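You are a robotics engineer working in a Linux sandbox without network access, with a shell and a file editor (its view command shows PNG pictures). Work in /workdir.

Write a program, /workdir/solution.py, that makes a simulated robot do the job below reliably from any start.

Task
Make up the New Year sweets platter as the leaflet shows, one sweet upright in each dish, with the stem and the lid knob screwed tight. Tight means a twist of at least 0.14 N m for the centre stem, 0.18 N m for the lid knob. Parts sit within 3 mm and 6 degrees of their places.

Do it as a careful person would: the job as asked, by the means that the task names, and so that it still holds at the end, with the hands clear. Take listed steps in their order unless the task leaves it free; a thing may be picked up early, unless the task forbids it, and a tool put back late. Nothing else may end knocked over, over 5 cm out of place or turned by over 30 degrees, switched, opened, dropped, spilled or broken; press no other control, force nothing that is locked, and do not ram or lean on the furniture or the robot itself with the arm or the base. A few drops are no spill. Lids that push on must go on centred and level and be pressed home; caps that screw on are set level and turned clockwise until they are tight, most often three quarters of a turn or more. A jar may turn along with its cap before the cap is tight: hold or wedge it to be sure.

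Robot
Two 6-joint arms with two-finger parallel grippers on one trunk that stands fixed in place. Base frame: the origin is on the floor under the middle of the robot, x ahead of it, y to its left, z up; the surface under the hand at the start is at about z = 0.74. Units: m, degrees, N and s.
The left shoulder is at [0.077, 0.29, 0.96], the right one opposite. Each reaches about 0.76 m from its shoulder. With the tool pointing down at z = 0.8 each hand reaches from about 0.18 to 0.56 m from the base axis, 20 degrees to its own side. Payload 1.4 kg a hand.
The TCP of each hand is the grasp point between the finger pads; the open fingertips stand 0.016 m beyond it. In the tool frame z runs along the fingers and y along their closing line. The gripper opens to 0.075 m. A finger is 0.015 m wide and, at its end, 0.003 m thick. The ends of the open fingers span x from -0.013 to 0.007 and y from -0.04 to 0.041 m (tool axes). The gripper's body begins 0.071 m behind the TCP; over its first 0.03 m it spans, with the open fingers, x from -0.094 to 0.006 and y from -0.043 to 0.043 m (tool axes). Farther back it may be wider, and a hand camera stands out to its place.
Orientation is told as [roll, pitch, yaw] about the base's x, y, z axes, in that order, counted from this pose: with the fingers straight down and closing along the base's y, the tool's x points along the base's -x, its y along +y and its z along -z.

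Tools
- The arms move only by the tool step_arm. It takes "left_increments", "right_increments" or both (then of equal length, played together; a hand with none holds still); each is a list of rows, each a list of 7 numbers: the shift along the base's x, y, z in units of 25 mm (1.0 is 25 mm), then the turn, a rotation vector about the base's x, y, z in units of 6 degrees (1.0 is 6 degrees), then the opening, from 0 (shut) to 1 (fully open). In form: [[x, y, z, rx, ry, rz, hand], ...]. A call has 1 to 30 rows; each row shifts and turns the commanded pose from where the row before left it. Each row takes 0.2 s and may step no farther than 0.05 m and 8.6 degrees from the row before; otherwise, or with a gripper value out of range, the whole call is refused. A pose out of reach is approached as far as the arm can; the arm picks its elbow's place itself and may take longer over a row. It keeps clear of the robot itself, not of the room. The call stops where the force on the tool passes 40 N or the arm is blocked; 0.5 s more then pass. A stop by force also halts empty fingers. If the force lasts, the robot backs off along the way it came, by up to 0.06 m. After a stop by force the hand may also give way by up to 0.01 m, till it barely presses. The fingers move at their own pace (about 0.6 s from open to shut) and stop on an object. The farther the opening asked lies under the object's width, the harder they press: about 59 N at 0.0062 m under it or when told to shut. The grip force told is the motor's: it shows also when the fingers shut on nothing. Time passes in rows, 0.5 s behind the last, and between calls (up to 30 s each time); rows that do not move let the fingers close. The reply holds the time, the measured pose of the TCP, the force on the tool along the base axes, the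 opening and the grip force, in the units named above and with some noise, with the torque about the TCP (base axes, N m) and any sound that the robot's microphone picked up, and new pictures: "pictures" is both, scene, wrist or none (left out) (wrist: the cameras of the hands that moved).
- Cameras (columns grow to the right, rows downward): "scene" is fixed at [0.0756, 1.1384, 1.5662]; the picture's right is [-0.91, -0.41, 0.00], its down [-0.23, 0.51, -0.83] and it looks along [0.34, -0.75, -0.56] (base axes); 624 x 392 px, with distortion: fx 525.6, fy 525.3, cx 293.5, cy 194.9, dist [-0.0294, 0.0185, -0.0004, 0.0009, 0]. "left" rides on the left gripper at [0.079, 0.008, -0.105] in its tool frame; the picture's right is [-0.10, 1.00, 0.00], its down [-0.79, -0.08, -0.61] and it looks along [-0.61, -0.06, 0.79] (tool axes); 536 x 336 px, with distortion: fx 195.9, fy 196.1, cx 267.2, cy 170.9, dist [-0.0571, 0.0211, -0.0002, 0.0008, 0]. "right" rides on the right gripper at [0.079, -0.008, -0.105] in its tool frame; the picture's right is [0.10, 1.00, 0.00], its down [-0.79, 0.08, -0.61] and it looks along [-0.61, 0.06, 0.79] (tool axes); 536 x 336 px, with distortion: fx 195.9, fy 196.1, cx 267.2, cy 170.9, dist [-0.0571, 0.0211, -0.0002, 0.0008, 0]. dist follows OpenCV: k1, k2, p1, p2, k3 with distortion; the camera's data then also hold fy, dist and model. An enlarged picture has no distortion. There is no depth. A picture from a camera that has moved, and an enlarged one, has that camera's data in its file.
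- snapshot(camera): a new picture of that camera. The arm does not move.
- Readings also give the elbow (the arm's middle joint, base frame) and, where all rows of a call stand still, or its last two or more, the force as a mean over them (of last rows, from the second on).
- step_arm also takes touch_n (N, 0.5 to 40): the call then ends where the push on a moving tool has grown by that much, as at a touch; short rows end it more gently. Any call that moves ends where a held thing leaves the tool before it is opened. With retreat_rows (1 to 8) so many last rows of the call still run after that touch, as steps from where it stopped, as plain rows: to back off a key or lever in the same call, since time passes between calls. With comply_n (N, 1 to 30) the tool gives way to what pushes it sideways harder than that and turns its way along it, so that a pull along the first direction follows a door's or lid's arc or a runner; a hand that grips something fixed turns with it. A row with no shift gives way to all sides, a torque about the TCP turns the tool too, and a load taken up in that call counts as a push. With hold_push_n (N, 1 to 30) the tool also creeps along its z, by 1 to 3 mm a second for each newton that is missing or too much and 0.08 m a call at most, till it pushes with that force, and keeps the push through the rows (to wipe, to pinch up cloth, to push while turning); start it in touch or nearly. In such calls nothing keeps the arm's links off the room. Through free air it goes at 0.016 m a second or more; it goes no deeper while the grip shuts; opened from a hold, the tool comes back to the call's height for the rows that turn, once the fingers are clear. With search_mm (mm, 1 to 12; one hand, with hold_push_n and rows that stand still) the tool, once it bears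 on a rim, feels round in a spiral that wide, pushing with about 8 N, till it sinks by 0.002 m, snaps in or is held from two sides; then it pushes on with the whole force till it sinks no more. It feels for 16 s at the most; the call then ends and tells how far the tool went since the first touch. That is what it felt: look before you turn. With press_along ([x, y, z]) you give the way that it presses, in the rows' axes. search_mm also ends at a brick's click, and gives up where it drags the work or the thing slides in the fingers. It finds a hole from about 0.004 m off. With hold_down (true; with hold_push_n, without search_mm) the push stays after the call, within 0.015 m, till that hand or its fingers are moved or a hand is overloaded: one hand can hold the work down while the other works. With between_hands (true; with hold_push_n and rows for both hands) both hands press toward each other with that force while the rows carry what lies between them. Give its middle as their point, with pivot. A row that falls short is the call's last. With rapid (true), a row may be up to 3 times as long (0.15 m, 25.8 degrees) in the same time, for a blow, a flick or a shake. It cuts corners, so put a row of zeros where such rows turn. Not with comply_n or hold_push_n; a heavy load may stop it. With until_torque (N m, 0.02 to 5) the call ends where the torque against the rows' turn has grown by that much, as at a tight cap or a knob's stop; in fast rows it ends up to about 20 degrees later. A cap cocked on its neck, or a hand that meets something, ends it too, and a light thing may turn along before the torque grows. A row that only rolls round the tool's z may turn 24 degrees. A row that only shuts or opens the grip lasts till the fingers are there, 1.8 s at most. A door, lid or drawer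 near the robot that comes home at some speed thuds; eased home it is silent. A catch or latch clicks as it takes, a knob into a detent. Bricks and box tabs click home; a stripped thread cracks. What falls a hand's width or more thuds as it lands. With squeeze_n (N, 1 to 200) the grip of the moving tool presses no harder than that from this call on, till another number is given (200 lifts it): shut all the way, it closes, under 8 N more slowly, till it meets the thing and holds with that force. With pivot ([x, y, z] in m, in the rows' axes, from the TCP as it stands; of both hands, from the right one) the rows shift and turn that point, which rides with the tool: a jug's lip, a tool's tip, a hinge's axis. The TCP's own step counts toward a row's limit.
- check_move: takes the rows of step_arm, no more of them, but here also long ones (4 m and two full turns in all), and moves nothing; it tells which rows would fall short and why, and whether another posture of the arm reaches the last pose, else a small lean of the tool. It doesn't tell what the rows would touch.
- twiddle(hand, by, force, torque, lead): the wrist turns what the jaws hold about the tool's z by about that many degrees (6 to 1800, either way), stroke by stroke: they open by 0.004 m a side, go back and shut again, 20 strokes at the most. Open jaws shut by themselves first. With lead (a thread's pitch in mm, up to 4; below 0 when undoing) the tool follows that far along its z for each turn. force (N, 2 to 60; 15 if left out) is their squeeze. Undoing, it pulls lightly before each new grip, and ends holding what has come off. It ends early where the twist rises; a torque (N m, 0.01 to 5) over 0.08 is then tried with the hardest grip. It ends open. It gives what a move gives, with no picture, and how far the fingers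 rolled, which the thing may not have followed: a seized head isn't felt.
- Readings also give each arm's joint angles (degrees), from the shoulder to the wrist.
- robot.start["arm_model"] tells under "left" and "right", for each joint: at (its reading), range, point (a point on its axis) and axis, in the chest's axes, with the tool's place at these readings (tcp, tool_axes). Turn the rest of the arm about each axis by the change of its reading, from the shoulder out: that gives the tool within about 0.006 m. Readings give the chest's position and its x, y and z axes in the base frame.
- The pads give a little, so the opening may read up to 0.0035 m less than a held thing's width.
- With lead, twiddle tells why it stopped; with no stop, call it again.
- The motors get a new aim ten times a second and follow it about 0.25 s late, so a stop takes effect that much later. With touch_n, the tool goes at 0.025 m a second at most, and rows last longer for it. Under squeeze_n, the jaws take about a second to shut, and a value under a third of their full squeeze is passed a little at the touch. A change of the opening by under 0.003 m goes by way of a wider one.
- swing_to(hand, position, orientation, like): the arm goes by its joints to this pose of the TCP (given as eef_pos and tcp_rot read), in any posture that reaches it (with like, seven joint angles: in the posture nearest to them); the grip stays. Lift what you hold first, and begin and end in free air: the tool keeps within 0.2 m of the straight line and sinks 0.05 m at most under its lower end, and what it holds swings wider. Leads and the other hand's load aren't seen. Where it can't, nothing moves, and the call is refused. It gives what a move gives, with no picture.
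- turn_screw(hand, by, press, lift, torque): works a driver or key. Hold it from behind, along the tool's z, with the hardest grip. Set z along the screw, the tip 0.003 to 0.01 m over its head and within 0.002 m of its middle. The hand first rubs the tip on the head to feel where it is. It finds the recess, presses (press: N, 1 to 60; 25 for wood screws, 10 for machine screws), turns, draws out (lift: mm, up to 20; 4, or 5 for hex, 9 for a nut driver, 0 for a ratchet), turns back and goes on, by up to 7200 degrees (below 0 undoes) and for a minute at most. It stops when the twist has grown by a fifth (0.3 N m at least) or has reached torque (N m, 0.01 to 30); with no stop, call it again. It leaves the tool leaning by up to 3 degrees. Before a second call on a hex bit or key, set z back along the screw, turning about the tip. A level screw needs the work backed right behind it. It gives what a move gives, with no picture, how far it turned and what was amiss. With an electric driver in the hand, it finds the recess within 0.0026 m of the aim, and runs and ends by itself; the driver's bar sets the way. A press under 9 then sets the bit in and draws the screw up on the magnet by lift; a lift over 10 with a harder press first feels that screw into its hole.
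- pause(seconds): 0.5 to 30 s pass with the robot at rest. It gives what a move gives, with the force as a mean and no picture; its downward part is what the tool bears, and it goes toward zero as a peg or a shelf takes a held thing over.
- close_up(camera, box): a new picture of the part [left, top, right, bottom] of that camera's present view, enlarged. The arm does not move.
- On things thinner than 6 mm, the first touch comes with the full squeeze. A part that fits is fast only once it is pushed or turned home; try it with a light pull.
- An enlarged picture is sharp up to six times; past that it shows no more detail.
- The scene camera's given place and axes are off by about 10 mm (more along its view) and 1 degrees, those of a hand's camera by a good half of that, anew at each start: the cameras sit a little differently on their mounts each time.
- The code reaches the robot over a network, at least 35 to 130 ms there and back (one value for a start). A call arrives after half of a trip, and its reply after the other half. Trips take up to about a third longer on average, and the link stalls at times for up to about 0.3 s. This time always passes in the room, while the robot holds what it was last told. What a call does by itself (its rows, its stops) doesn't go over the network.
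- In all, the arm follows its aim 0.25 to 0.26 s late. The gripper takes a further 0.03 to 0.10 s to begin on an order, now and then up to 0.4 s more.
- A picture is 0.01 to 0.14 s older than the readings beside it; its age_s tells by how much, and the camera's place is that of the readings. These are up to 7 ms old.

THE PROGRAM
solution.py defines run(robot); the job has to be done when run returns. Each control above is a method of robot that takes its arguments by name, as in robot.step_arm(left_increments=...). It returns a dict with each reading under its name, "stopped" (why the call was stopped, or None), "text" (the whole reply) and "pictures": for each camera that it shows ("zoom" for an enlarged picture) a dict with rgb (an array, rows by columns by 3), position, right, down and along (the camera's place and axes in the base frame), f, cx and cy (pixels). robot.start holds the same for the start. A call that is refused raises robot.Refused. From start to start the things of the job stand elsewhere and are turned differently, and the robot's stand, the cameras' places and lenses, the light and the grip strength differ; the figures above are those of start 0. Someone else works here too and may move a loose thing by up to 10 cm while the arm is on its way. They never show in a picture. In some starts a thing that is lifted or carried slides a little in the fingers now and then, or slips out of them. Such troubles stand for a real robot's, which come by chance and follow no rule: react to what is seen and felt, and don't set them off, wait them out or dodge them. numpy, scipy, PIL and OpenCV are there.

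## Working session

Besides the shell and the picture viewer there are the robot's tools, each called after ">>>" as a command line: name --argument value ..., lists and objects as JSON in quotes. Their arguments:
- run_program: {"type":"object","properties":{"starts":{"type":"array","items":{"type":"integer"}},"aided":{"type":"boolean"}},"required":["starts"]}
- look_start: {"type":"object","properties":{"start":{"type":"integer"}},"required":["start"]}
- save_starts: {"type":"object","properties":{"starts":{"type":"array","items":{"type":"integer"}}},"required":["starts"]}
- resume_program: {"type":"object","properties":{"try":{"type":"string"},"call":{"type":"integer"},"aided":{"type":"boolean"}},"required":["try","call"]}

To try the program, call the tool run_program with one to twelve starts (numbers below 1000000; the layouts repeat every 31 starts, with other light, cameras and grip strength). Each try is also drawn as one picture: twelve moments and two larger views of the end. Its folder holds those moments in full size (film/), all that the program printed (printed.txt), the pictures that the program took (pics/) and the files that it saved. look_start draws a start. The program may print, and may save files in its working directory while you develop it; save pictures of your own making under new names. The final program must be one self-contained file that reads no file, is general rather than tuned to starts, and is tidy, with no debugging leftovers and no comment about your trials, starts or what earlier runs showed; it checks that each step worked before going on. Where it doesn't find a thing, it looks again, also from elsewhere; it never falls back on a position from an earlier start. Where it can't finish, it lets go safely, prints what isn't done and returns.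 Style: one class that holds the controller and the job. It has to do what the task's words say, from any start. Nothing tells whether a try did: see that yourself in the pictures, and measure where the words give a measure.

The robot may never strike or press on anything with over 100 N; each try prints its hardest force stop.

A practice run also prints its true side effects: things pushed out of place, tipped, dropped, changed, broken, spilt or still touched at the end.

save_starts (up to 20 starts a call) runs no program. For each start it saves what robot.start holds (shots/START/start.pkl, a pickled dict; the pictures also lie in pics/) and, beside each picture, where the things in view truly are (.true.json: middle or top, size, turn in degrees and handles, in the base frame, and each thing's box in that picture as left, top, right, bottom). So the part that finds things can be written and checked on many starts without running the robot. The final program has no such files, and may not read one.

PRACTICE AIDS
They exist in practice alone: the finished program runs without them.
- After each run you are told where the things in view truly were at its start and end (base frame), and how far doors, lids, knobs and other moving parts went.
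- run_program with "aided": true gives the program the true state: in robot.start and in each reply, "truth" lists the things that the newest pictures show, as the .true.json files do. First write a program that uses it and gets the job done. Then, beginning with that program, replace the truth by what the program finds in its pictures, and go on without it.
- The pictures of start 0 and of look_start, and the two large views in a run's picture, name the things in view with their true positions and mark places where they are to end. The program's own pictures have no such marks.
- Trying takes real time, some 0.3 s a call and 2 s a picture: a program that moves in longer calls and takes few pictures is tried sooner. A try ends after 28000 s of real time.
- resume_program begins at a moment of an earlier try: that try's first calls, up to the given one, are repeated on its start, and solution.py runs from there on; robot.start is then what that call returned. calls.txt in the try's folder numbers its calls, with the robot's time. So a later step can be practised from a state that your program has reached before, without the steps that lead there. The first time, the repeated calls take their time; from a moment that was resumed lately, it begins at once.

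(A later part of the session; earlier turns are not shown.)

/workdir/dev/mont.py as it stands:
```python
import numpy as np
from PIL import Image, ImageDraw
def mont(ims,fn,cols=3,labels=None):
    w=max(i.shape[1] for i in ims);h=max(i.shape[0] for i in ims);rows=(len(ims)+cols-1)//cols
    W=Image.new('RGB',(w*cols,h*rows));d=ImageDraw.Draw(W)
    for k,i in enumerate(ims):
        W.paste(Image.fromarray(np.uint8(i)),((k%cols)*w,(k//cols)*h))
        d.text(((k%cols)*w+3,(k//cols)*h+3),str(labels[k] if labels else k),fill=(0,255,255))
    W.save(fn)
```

View /workdir/tmp/a.png

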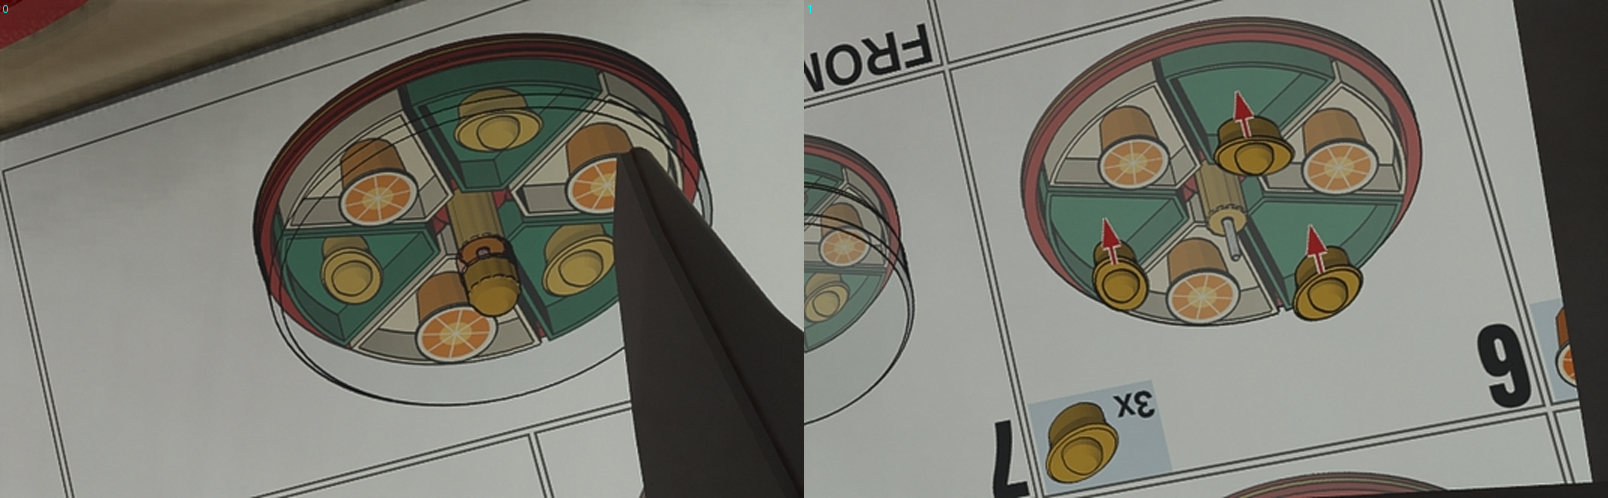

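```bash
cd /workdir && ls && wc -l src/*.py dev/*.py
```

```text
dev
pics
runs
shots
solution.py
src
start0
tmp
  201 src/a_geometry.py
  125 src/b_shapes.py
  108 src/c_vision.py
   30 dev/cal.py
   16 dev/exp1.py
   49 dev/exp2.py
   16 dev/exp3.py
   28 dev/exp4.py
   50 dev/exp5.py
   61 dev/exp6.py
   40 dev/harness.py
   55 dev/kin.py
   24 dev/lib.py
    6 dev/mkexp.py
   28 dev/mock0.py
    9 dev/mont.py
   95 dev/motion0.py
   15 dev/plot.py
   30 dev/shapefit.py
   77 dev/vis0.py
 1063 total
```

```bash
cd /workdir && cat src/a_geometry.py src/b_shapes.py
```

```text
from types import SimpleNamespace

import cv2
import numpy as np

# ---------------------------------------------------------------- geometry

DEG = np.pi / 180
UP = np.array([0.0, 0.0, 1.0])


def rotation(vector):
    return cv2.Rodrigues(np.array(vector, float))[0]


def turn_of(R):
    return cv2.Rodrigues(np.array(R, float))[0].ravel()


def rx(angle):
    return rotation([angle, 0, 0])


def ry(angle):
    return rotation([0, angle, 0])


def rz(angle):
    return rotation([0, 0, angle])


def pose(position=(0, 0, 0), R=np.eye(3)):
    T = np.eye(4)
    T[:3, :3], T[:3, 3] = R, position
    return T


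def inverse(T):
    return pose(-T[:3, :3].T @ T[:3, 3], T[:3, :3].T)


def apply(T, points):
    return np.asarray(points) @ T[:3, :3].T + T[:3, 3]


def moved(T, step):
    """T shifted by step[:3] and turned about its own origin by step[3:], in the outer axes."""
    return pose(T[:3, 3] + step[:3], rotation(step[3:]) @ T[:3, :3])


def step_between(A, B):
    return np.r_[B[:3, 3] - A[:3, 3], turn_of(B[:3, :3] @ A[:3, :3].T)]


def raised(T, height):
    return pose(T[:3, 3] + height * UP, T[:3, :3])


def heading(T):
    return np.arctan2(T[1, 0] - T[0, 1], T[0, 0] + T[1, 1])


def lean_of(T):
    return np.arccos(np.clip(T[2, 2], -1, 1))


def apart(A, B):
    """The level distance between two poses."""
    return np.linalg.norm(A[:2, 3] - B[:2, 3])


def wrapped(angle, period=2 * np.pi):
    return (angle + period / 2) % period - period / 2


def unit(v):
    return v / np.linalg.norm(v, axis=-1, keepdims=True)


def skew(v):
    return np.array([[0, -v[2], v[1]], [v[2], 0, -v[0]], [-v[1], v[0], 0]])


# ---------------------------------------------------------------- the arms

SIDES = {"left": 1.0, "right": -1.0}
DOWN = np.diag([-1.0, 1.0, -1.0])
WRIST_TO_TCP = np.array([0.044, 0.0, 0.1663])
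UPPER_ARM, FOREARM, WRIST_DROP = 0.264, np.array([0.245, 0.0, 0.06]), 0.074
JOINT_LOW = np.array([-148, -88, 24, -88, 2, -118]) * DEG
JOINT_HIGH = np.array([173, 118, 175, 88, 178, 118]) * DEG
LINK_MASSES = np.array([1.4, 1.0, 0.45, 0.4, 0.7])


def arm_base(side):
    return np.array([0.06, 0.3 * SIDES[side], 0.96])


def chain(side, q):
    """The tool's pose, and a point on and the direction of each joint's axis."""
    s, base = SIDES[side], arm_base(side)
    swing = rz(-s * q[0])
    shoulder = base + 0.02 * swing[:, 0]
    elbow = shoulder + UPPER_ARM * (swing @ ry(q[1]))[:, 2]
    wrist = elbow + swing @ ry(q[1] + q[2] - np.pi / 2) @ FOREARM
    pitched = swing @ ry(q[1] + q[2] + q[3] - np.pi)
    hand = wrist - WRIST_DROP * pitched[:, 2]
    leant = pitched @ rx(s * (q[4] - np.pi / 2))
    R = leant @ rz(s * q[5]) @ DOWN
    points = np.array([base, shoulder, elbow, wrist, hand, hand])
    axes = np.array([-s * UP, swing[:, 1], swing[:, 1], swing[:, 1], s * pitched[:, 0], s * leant[:, 2]])
    return pose(hand + R @ WRIST_TO_TCP, R), points, axes


def forward(side, q):
    return chain(side, q)[0]


def jacobian(side, q, point):
    """How a body that rides on the tool shifts at this point, and turns, with each joint."""
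    _, points, axes = chain(side, q)
    return np.vstack([np.cross(axes, point - points).T, axes.T])


def joints_at(side, T):
    """The joint angles for a tool pose; the elbow comes out straight where the pose is too far."""
    s, R = SIDES[side], T[:3, :3]
    hand = T[:3, 3] - R @ WRIST_TO_TCP - arm_base(side)
    swing = np.arctan2(hand[1], hand[0])
    M = rz(-swing) @ R @ DOWN
    pitch = np.arctan2(M[0, 2], M[2, 2])
    out = np.hypot(hand[0], hand[1]) - 0.02 + WRIST_DROP * np.sin(pitch)
    up = hand[2] + WRIST_DROP * np.cos(pitch)
    a, b = UPPER_ARM, np.linalg.norm(FOREARM)
    bend = np.arccos(np.clip((out * out + up * up - a * a - b * b) / (2 * a * b), -1, 1))
    shoulder = np.arctan2(out, up) - np.arctan2(b * np.sin(bend), a + b * np.cos(bend))
    elbow = bend + np.arctan2(FOREARM[2], FOREARM[0])
    return np.array([-s * swing, shoulder, elbow, pitch + np.pi - shoulder - elbow,
                     np.pi / 2 - s * np.arcsin(np.clip(M[1, 2], -1, 1)), s * np.arctan2(M[1, 0], M[1, 1])])


def joint_room(q):
    return min((q - JOINT_LOW).min(), (JOINT_HIGH - q).min())


def gravity_torques(side, q):
    T, points, axes = chain(side, q)
    centres = np.vstack([(points[1:5] + points[2:]) / 2, points[5] + 0.06 * T[:3, 2]])
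    weights = np.triu(np.ones((6, 5)), -1) * LINK_MASSES * 9.81
    levers = weights @ centres - weights.sum(1)[:, None] * points
    return (axes * np.cross(levers, -UP)).sum(1)


def read_pose(reply, side):
    roll, pitch, yaw = np.array(reply[side + "_tcp_rot"]) * DEG
    return pose(reply[side + "_eef_pos"], rz(yaw) @ ry(pitch) @ rx(roll) @ DOWN)


def read_joints(reply, side):
    """The joint readings, with their rounding evened out by the tool's pose."""
    q = np.delete(reply[side + "_joint angles"], 2) * DEG
    T = forward(side, q)
    weight = 1 / np.repeat([1.5e-4, 7e-4], 3)
    A = np.vstack([jacobian(side, q, T[:3, 3]) * weight[:, None], np.eye(6) / 6e-4])
    b = np.r_[step_between(T, read_pose(reply, side)) * weight, np.zeros(6)]
    return q + np.linalg.lstsq(A, b, rcond=None)[0]


def tool_axes(yaw, tilt=0.0):
    """Fingers down and closing level, leant by tilt so that they point out along yaw."""
    return rz(yaw) @ ry(-tilt) @ DOWN


# The readings come from the motors. The tool lies off them by the gears' give and play, which are
# the robot's own, and by errors that are measured anew each time: the joints' zeros (0:6), the
# camera's seat (6:12) and the arm's seat (12:17).
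GIVE = np.array([0, 0.048, 0, 0.62, 1.68, 0]) * DEG
PLAY = np.array([0.18, 0.089, 0.034, 0.058, 0.086, 0.1]) * DEG


def arm_seat(side, errors):
    base = pose(arm_base(side))
    return moved(base, np.r_[errors[12:17], 0]) @ inverse(base)


def true_tool(side, bent, errors):
    """The tool's true pose for joint readings that give and play have been added to."""
    return arm_seat(side, errors) @ forward(side, bent + errors[:6])


def readings_for(side, T, errors):
    """The joint readings at which the tool truly has this pose."""
    q = joints_at(side, inverse(arm_seat(side, errors)) @ T) - errors[:6]
    return q - GIVE * gravity_torques(side, q)


def friction_lag(side, q):
    """How far a joint's aim must lead it to make it move."""
    return np.array([0.36, 0.3 + 0.105 * abs(gravity_torques(side, q)[1]), 0.95, 0.8, 0.72, 0.68]) * DEG


# ---------------------------------------------------------------- the shapes of the things
# A thing's frame has its origin under its middle, with z up. A dish's x points to its curved wall.

G = dict(pR=0.1189, pH=0.0157, pRi=0.1108, pRib=0.0142, pHub=0.0201, pHubH=0.0115, pW=-0.0004,
         dR=0.1074, dL=0.0838, dG=0.0021, dT=0.0026, dH=0.024,
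         jR=0.022, jH=0.032, jI=0.0182, jB=0.0146, jT=0.0195,
         ia0=0.0168, ib0=0.0111, ia1=0.021, ib1=0.0139, iz1=0.0167, iz2=0.0202, ia3=0.0213, ib3=0.0149, iD=0.0108,
         kR=0.0138, kH=0.016, kD=0.0126, sR=0.0124, sH=0.038,
         lR=0.1179, lH=0.0337, lT=0.109, bR=0.015, bZ=0.038, bH=0.051, bHole=0.0039,
         fz=0.016, fx0=0.0052, fx1=-0.0069, ft0=0.0029, fz2=-0.007, ft2=0.0062, fx2=-0.0255, fx3=-0.0524, ft3=0.02, fy=0.0003, fy3=0.003)

# Mixes of red, green and blue that rise into a thing, whatever lies behind it.
RED, GOLD, WHITE = (0.7, -0.7, 0), (0, 1, -1.3), (-0.3, 0.3, 1)
GREEN, ORANGE, GREY = (-1, 0.8, 0.2), (0.7, 0, -1), (-1, -0.5, 2)
LIGHT, LIT_RED, LIT_GREEN = (0.4, 0.7, 0.7), (1, -0.2, -0.2), (0.2, 1, 0.6)


def ring(radius, z, squash=1.0, corners=72):
    a = np.linspace(0, 2 * np.pi, corners + 1)
    return np.c_[radius * np.cos(a), squash * radius * np.sin(a), np.full(len(a), z)]


def dome(radius, z0, z1):
    return [ring(radius * np.cos(a), z0 + (z1 - z0) * np.sin(a), corners=32) for a in (0, 0.3, 0.6, 0.9, 1.2, 1.5)]


def petal(inset, z):
    """A dish's outline, anticlockwise."""
    radius, flat, gap = G["dR"] - inset, G["dR"] - G["dL"] + inset, G["dG"] + inset
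    half = (flat / 2 - gap) / np.cos(30 * DEG)
    a = np.linspace(-1, 1, 25) * (30 * DEG - np.arcsin(gap / radius))
    xy = np.vstack([[flat, -half], np.c_[radius * np.cos(a), radius * np.sin(a)], [flat, half], [flat, -half]])
    return np.c_[xy - [G["dR"] - G["dL"] / 2, 0], np.full(len(xy), z)]


def trace(line, count):
    """Evenly spaced points along a line of corners, and its direction at each."""
    s = np.r_[0, np.cumsum(np.linalg.norm(np.diff(line, axis=0), axis=1))]
    at = (np.arange(count) + 0.5) / count * s[-1]
    ahead, here, behind = (np.transpose([np.interp(at + d * s[-1] / count, s, c) for c in line.T])
                           for d in (0.3, 0, -0.3))
    return here, unit(ahead - behind)


def crease(line, count, colour, sign=1, facing=(-2, 2)):
    """Edge rows along a level line: point, direction, the way the colour rises, the colour,
    and the range in which the line's right-hand side must face the eye for the edge to show."""
    points, along = trace(line, count)
    return np.c_[points, along, sign * np.cross(UP, along), np.tile(np.r_[colour, facing], (count, 1))]


def finger_lumps(width):
    cuts = [(G["fz"], G["fx0"], G["fx1"], G["ft0"], G["fy"]), (G["fz2"], 0.006, G["fx2"], G["ft2"], G["fy"]), (-0.032, 0.006, G["fx3"], G["ft3"], G["fy3"])]
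    cuts = [np.array([[x, width / 2 + y, z] for x in (x0, x1) for y in (y0, t)]) for z, x0, x1, t, y0 in cuts]
    return [np.vstack(cuts[k:k + 2]) * [1, s, 1] for k in (0, 1) for s in (1, -1)]


def shapes():
    ribs = [crease(np.array([[r0, G["pW"] * s, G["pRib"]], [r1, G["pW"] * s, G["pRib"]]]) @ rz(a).T, 12, LIGHT, 1, (0.15, 2))
            for a in np.arange(30, 360, 60) * DEG for r0, r1, s in ((0.026, 0.1, 1), (0.1, 0.026, -1))]
    platter = [crease(ring(G["pR"], G["pH"]), 110, RED, 1, (-2, 0.05)),
               crease(ring(G["pR"], G["pH"]), 110, LIT_RED, 1, (0.2, 2)),
               crease(ring(G["pRi"], G["pH"]), 90, LIGHT, -1, (-2, -0.2)),
               crease(ring(G["pHub"], G["pHubH"]), 24, LIGHT, 1, (0.2, 2))] + ribs
    rim, bore = petal(0, G["dH"]), petal(G["dT"], G["dH"])
    cream = [crease(rim, 80, WHITE), crease(bore, 70, LIGHT, -1, (-2, -0.1))]
    green = [crease(rim, 80, GREEN, 1, (-2, 0.1)), crease(rim, 80, LIT_GREEN, 1, (0.1, 2)),
             crease(bore, 70, LIT_GREEN, -1, (-2, -0.1)), crease(petal(0, 0), 40, GREEN, 1, (0.1, 2))]
    jelly = [crease(ring(G["jR"], G["jH"]), 36, WHITE), crease(ring(G["jI"], G["jH"]), 30, ORANGE)]
    oval = lambda a, b, z: ring(a, z, b / a, 32)
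    out = dict(
        platter=(platter, []), cream=(cream, []), green=(green, []),
        jelly=(jelly, [([oval(G["jB"], G["jB"], 0), oval(G["jT"], G["jT"], 0.03)], ORANGE, 40),
                       ([ring(G["jR"], G["jH"]), ring(G["jR"], G["jH"] - 0.001)], None, 0)]),
        ingot=([], [([oval(G["ia0"], G["ib0"], 0), oval(G["ia1"], G["ib1"], G["iz1"])], GOLD, 50),
                    ([oval(0.024, 0.0165, G["iz2"]), oval(G["ia3"], G["ib3"], G["iz2"] + 0.002)], GOLD, 60),
                    (dome(G["iD"], 0.031 - G["iD"], 0.031), GOLD, 30)]),
        knob=([], [([ring(G["kR"], 0), ring(G["kR"], G["kH"])] + dome(G["kD"], G["kH"], 0.026), GOLD, 60)]),
        stem=([], [([ring(G["sR"], 0), ring(G["sR"], G["sH"])], GOLD, 60),
                   ([ring(0.003, G["sH"]), ring(0.003, 0.066), ring(0.0015, 0.068)], GREY, 24)]),
        lid=([crease(ring(G["bHole"], G["bH"]), 10, RED, -1)],
             [([ring(G["bR"], G["bZ"]), ring(G["bR"], G["bH"])], RED, 36)]),
    )
    out["fingers"] = ([], [([f], tuple(-np.array(LIGHT)), 50) for f in finger_lumps(G.get("w", 0.075))])
    return {k: (np.vstack(c) if c else np.zeros((0, 14)), [(np.vstack(r), col, n) for r, col, n in p]) for k, (c, p) in out.items()}


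SHAPES = shapes()


def contours(eye, lumps):
    """Edge rows along the outline that a union of convex lumps shows to the eye."""
    ahead = unit(-eye)
    across = unit(np.cross(ahead, [0.01, 0.02, 1]))
    axes = np.c_[across, np.cross(ahead, across), ahead]

    def flat(points):
        p = (points - eye) @ axes
        return p[:, :2] / p[:, 2:]

    hulls = [p[cv2.convexHull(np.float32(1000 * flat(p)), returnPoints=False)[:, 0]] for p, _, _ in lumps]
    hulls = [np.vstack([h, h[:1]]) for h in hulls]
    rows = []
    for hull, (body, colour, count) in zip(hulls, lumps):
        if colour is None:
            continue
        points, along = trace(hull, count)
        shown = np.ones(count, bool)
        for other in (flat(h) for h in hulls if h is not hull):
            sides, offsets = unit(np.diff(other, axis=0)), flat(points)[:, None] - other[:-1]
            shown &= (sides[:, 0] * offsets[..., 1] - sides[:, 1] * offsets[..., 0]).min(1) < -0.001
        rows.append(np.c_[points, along, unit(body.mean(0) - points), np.tile(colour, (count, 1))][shown])
    return rows


def edges(kind, eye):
    """The edges that a thing shows to an eye, both in its own frame."""
    creases, lumps = SHAPES[kind]
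    facing = (np.cross(creases[:, 3:6], UP) * unit(eye - creases[:, :3])).sum(1)
    rows = [creases[(facing > creases[:, 12]) & (facing <= creases[:, 13]), :12]] + contours(eye, lumps)
    if kind == "lid":
        rows += contours(eye, [(np.vstack([ring(G["lR"], 0), ring(G["lR"], G["lH"]), ring(G["lT"], G["bZ"])]), GREY, 90)])
    return np.vstack(rows)
```

```bash
cd /workdir && cat src/c_vision.py dev/lib.py dev/cal.py
```

```text
# ---------------------------------------------------------------- measuring in pictures


def camera_pose(picture):
    U, _, V = np.linalg.svd(np.c_[picture["right"], picture["down"], picture["along"]])
    return pose(picture["position"], U @ V)


def project(view, points):
    p = (np.asarray(points) - view.T[:3, 3]) @ view.T[:3, :3]
    x, y = p[..., 0] / np.maximum(p[..., 2], 1e-3), p[..., 1] / np.maximum(p[..., 2], 1e-3)
    k1, k2, p1, p2, k3 = view.dist
    r2 = np.minimum(x * x + y * y, 4.0)
    gain = 1 + r2 * (k1 + r2 * (k2 + r2 * k3))
    bent = x * gain + 2 * p1 * x * y + p2 * (r2 + 2 * x * x), y * gain + p1 * (r2 + 2 * y * y) + 2 * p2 * x * y
    return np.stack(bent, -1) * view.focal + view.centre


def rays(view, pixels):
    K = np.array([[view.focal[0], 0, view.centre[0]], [0, view.focal[1], view.centre[1]], [0, 0, 1]])
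    xy = cv2.undistortPoints(np.reshape(pixels, (-1, 1, 2)).astype(float), K, view.dist)[:, 0]
    return np.c_[xy, np.ones(len(xy))] @ view.T[:3, :3].T


def on_level(view, pixels, z):
    """Where the rays through these pixels meet the level z."""
    r = rays(view, pixels)
    return view.T[:3, 3] + r * ((z - view.T[2, 3]) / np.minimum(r[:, 2], -1e-3))[:, None]


def pixels_per_metre(view, T):
    return view.focal[0] / max(0.05, (T[:3, 3] - view.T[:3, 3]) @ view.T[:3, 2])


def sample(image, pixels):
    pixels = np.float32(pixels)
    return cv2.remap(image, pixels[..., 0], pixels[..., 1], cv2.INTER_LINEAR)


def edges_in(view, kind, T):
    """A thing's edge points, their pixels, the picture's direction in which the colour rises, the colour."""
    rows = edges(kind, apply(inverse(T), view.T[:3, 3]))
    points = apply(T, rows[:, :3])
    pixels = project(view, points)
    along, rise = (project(view, points + 1e-4 * rows[:, k:k + 3] @ T[:3, :3].T) - pixels for k in (3, 6))
    normals = unit(along[:, ::-1] * [1, -1] + 1e-12)
    return points, pixels, normals * np.sign((normals * rise).sum(1))[:, None], rows[:, 9:12]


def search(view, kind, guesses, reach, grain=0.0012):
    """The guess whose edges lie best on the picture's when slid by up to reach, and its score (0 to 1)."""
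    density = pixels_per_metre(view, guesses[0])
    scale = min(1.0, 1 / (grain * density))
    span = int(reach * density * scale) + 1
    small = cv2.GaussianBlur(cv2.resize(view.image, None, fx=scale, fy=scale, interpolation=cv2.INTER_AREA), (0, 0), 0.8)
    gain = cv2.resize(view.free, small.shape[1::-1]) / (cv2.GaussianBlur(small.mean(2), (0, 0), 2) + 20)
    slopes, best = {}, (-1, guesses[0])
    for T in guesses:
        _, pixels, normals, colours = edges_in(view, kind, T)
        total = np.zeros((2 * span + 1,) * 2, np.float32)
        for (u, v), (nx, ny), colour in zip(np.int32(np.round((pixels + 0.5) * scale - 0.5)) + span, np.float32(normals), map(tuple, colours)):
            if colour not in slopes:
                slopes[colour] = [np.pad(g * gain / 0.04, 2 * span) for g in np.gradient(small @ np.float32(colour))]
            if 0 <= v < small.shape[0] + 2 * span and 0 <= u < small.shape[1] + 2 * span:
                gy, gx = (g[v:v + 2 * span + 1, u:u + 2 * span + 1] for g in slopes[colour])
                total += np.clip(gx * nx + gy * ny - 0.5 * np.abs(gx * ny - gy * nx), 0, 1)
        v, u = np.unravel_index(total.argmax(), total.shape)
        if total[v, u] / len(pixels) > best[0]:
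            middle = T[:3, 3] + 0.02 * UP
            shifted = on_level(view, project(view, middle) + np.array([u - span, v - span]) / scale, middle[2])[0]
            best = total[v, u] / len(pixels), pose(T[:3, 3] + shifted - middle, T[:3, :3])
    return best[1], best[0]


def fit(view, kind, T, spread, slack=0.002, hidden=None):
    """Draws a thing's edges onto the picture's, from a pose that is at most about slack off.
    spread holds the six standard deviations by which the pose may leave T."""
    density, start, prior = pixels_per_metre(view, T), T, np.diag(1 / np.square(spread))
    finest = max(1.0, 0.0003 * density)
    for window in np.r_[np.geomspace(max(2.0, slack * density), finest, 5), finest]:
        points, pixels, normals, colours = edges_in(view, kind, T)
        pitch = max(0.5, window / 6)
        offsets = np.arange(-int(2.5 * window / pitch) - 2, int(2.5 * window / pitch) + 3) * pitch
        lines = pixels[:, None] + normals[:, None] * offsets[:, None]
        along = normals[:, None, ::-1] * [1, -1]
        profiles = sum(sample(view.image, lines + k * 2 * pitch * along) for k in (-1, 0, 1)) / 3
        rise = np.gradient(np.einsum("nsk,nk->ns", profiles, colours), pitch, axis=1) / (profiles.mean((1, 2)) + 20)[:, None]
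        free = sample(view.free, lines) > 0.99
        shown = free[:, len(offsets) // 2] & (True if hidden is None else ~hidden(points))
        before, here, after = rise[:, :-2], rise[:, 1:-1], rise[:, 2:]
        peaks = np.maximum(here, 0) * (here >= before) * (here >= after) * free[:, 1:-1] * shown[:, None]
        places = offsets[1:-1] + pitch * np.clip((before - after) / np.minimum(2 * (before + after) - 4 * here, -1e-9), -0.5, 0.5)
        J = np.stack([((project(view, apply(moved(T, 1e-5 * e) @ inverse(T), points)) - pixels) * normals).sum(1) / 1e-5
                      for e in np.eye(6)], 1)
        step, each = np.zeros(6), np.arange(len(points))
        for _ in range(4):
            pick = (peaks * np.exp(-0.5 * ((places - (J @ step)[:, None]) / window) ** 2)).argmax(1)
            found, strength = places[each, pick], peaks[each, pick]
            for _ in range(2):
                weights = np.minimum(1, strength / 0.04) ** 2 / (1 + ((found - J @ step) / (0.4 * window)) ** 2) / (0.5 * window) ** 2
                information = J.T @ (J * weights[:, None])
                step = np.linalg.solve(information + prior, J.T @ (weights * found) - prior @ step_between(start, T))
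        T = moved(T, step)
    agree = (np.abs(found - J @ step) < 1.2 * finest) & (strength > 0.02)
    return SimpleNamespace(T=T, information=information, shown=shown.mean(), match=agree.sum() / max(12, shown.sum()),
                           pixels=pixels[shown], found=(pixels + normals * found[:, None])[shown], agree=agree[shown], normals=normals[shown], weights=weights[shown])


import sys,pickle,glob,os
sys.path.insert(0,'/workdir/dev')
for f in sorted(glob.glob('/workdir/src/[a-c]_*.py')): exec(compile(open(f).read(),f,'exec'))
from mont import mont
np.set_printoptions(precision=4,suppress=True,linewidth=170)
KIND={'round platter':('platter',90),'cream petal dish':('cream',90),'green petal dish':('green',90),'jelly cup':('jelly',0),'chocolate ingot':('ingot',0),'platter lid':('lid',0),'centre stem':('stem',0),'lid knob':('knob',0)}
def truths(tr):
    return [(KIND[t['name']][0],pose([*t['centre'][:2],t['foot_top_z'][0]],rz((t['yaw']+KIND[t['name']][1])*DEG))) for t in tr if t['name'] in KIND]
def darkfree(rgb):
    g=cv2.GaussianBlur(rgb,(0,0),1).astype(int);m=((g.max(2)<70)&(g.max(2)-g.min(2)<20)).astype(np.uint8)
    m=cv2.morphologyEx(m,cv2.MORPH_OPEN,np.ones((5,5)));n,lab=cv2.connectedComponents(m);keep=[k for k in np.unique(lab[-3]) if k]
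    m=np.isin(lab,keep).astype(np.uint8)
    m=1-cv2.dilate(m,np.ones((5,5)));m[:2]=0;m[-2:]=0;m[:,:2]=0;m[:,-2:]=0;return m.astype(np.float32)
def mkview(c,side,M):
    C=camera_pose(c)
    return SimpleNamespace(rgb=c['rgb'],image=cv2.GaussianBlur(np.float32(c['rgb']),(0,0),0.6),free=darkfree(c['rgb']),T=C,side=side,q=joints_at(side,C@inverse(M)),M=M,
        focal=np.array([c['f'],c.get('fy',c['f'])]),centre=np.array([c['cx'],c['cy']]),dist=np.array(c.get('dist',np.zeros(5)),float))
def dots(im,px,col,k=1):
    for p in px:
        if abs(p).max()<5000: cv2.circle(im,(int(round((p[0]+.5)*k-.5)),int(round((p[1]+.5)*k-.5))),1 if k>1 else 0,col,-1)
def show(view,fits,k=2):
    im=cv2.resize(view.rgb,None,fx=k,fy=k,interpolation=cv2.INTER_CUBIC)
    for f in fits: dots(im,f.pixels[f.agree],(0,255,255),k);dots(im,f.pixels[~f.agree],(255,0,255),k)
    return im
from lib import *
# x: off6, mount6, base5, flex5 (j2..j6), lag6
def true_tool(side,q,lag,x):
    g=gravity_torques(side,q);d=x[:6]+np.r_[0,x[17:22]]*g+x[22:28]*np.tanh(lag/.003);b=pose(arm_base(side))
    return moved(b,np.r_[x[12:17],0])@inverse(b)@forward(side,q+d),q+d,g
def true_cam(v,x): return true_tool(v.side,v.q,v.lag,x)[0]@moved(v.M,x[6:12])
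def solve(S,mu,sig,qn=.04):
    x=mu.copy()
    for it in range(6):
        H=np.diag(1/sig**2);b=(mu-x)/sig**2;E=[];cost=0
        for v in S:
            Tt,q,g=true_tool(v.side,v.q,v.lag,x);C=Tt@moved(v.M,x[6:12]);e=step_between(C,v.T)
            Jq=jacobian(v.side,q,C[:3,3]-x[12:15]);B=np.eye(6);B[:3,3:]=-skew(C[:3,3]-arm_base(v.side))
            J=np.hstack([Jq,np.kron(np.eye(2),Tt[:3,:3]),B[:,:5],(Jq*g)[:,1:],Jq*np.tanh(v.lag/.003)])
            W=np.linalg.inv(np.linalg.inv(v.A)+Jq@Jq.T*(qn*DEG)**2);c=e@W@e;W/=1+c/15 if it>1 else 1;cost+=15*np.log1p(c/15)
            H+=J.T@W@J;b+=J.T@W@e
            ctr=np.mean([o[1][:3,3] for o in v.obs],0);E.append(e[:3]+np.cross(e[3:],ctr-C[:3,3]))
        x+=np.linalg.solve(H,b)
    return x,np.linalg.inv(H),cost,np.array(E)
if __name__=='__main__':
    V=pickle.load(open('tmp/V.pkl','rb'));keys=[(st,s) for st in(0,3,8,12,17) for s in SIDES]
    mu=np.zeros(28);sig=np.r_[[.05]*6,[.007]*3,[.01]*3,[.012]*3,[.02]*2,[.01,.01,.02,.03,.03],[.004]*6]
    for em in range(12):
        R=[solve([v for v in V if (v.st,v.side)==k],mu,sig) for k in keys];X=np.array([r[0] for r in R])
        mu[17:]=X.mean(0)[17:];mu[16]=X[:,16].mean();sig[16:]=np.sqrt(((X-mu)**2+np.array([np.diag(r[1]) for r in R])).mean(0))[16:]
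    print('mu',(mu[16:]/DEG).round(3),'\nsig',(sig[16:]/DEG).round(3),sum(r[2] for r in R),(np.median(abs(np.vstack([r[3] for r in R])),0)*1e3).round(2))
    for k,r in zip(keys,R):
        x=r[0];print(k,'off',(x[:6]/DEG).round(1),'cam',(x[6:9]*1e3).round(1),(x[9:12]/DEG).round(1),'base',(x[12:15]*1e3).round(1),(x[15:17]/DEG).round(2))
    s=np.sqrt(np.diag(R[0][1]));print('sd',(s[:6]/DEG).round(2),(s[6:9]*1e3).round(1),(s[12:15]*1e3).round(1))
    pickle.dump(dict(zip(keys,[r[0] for r in R])),open('tmp/X.pkl','wb'))
```

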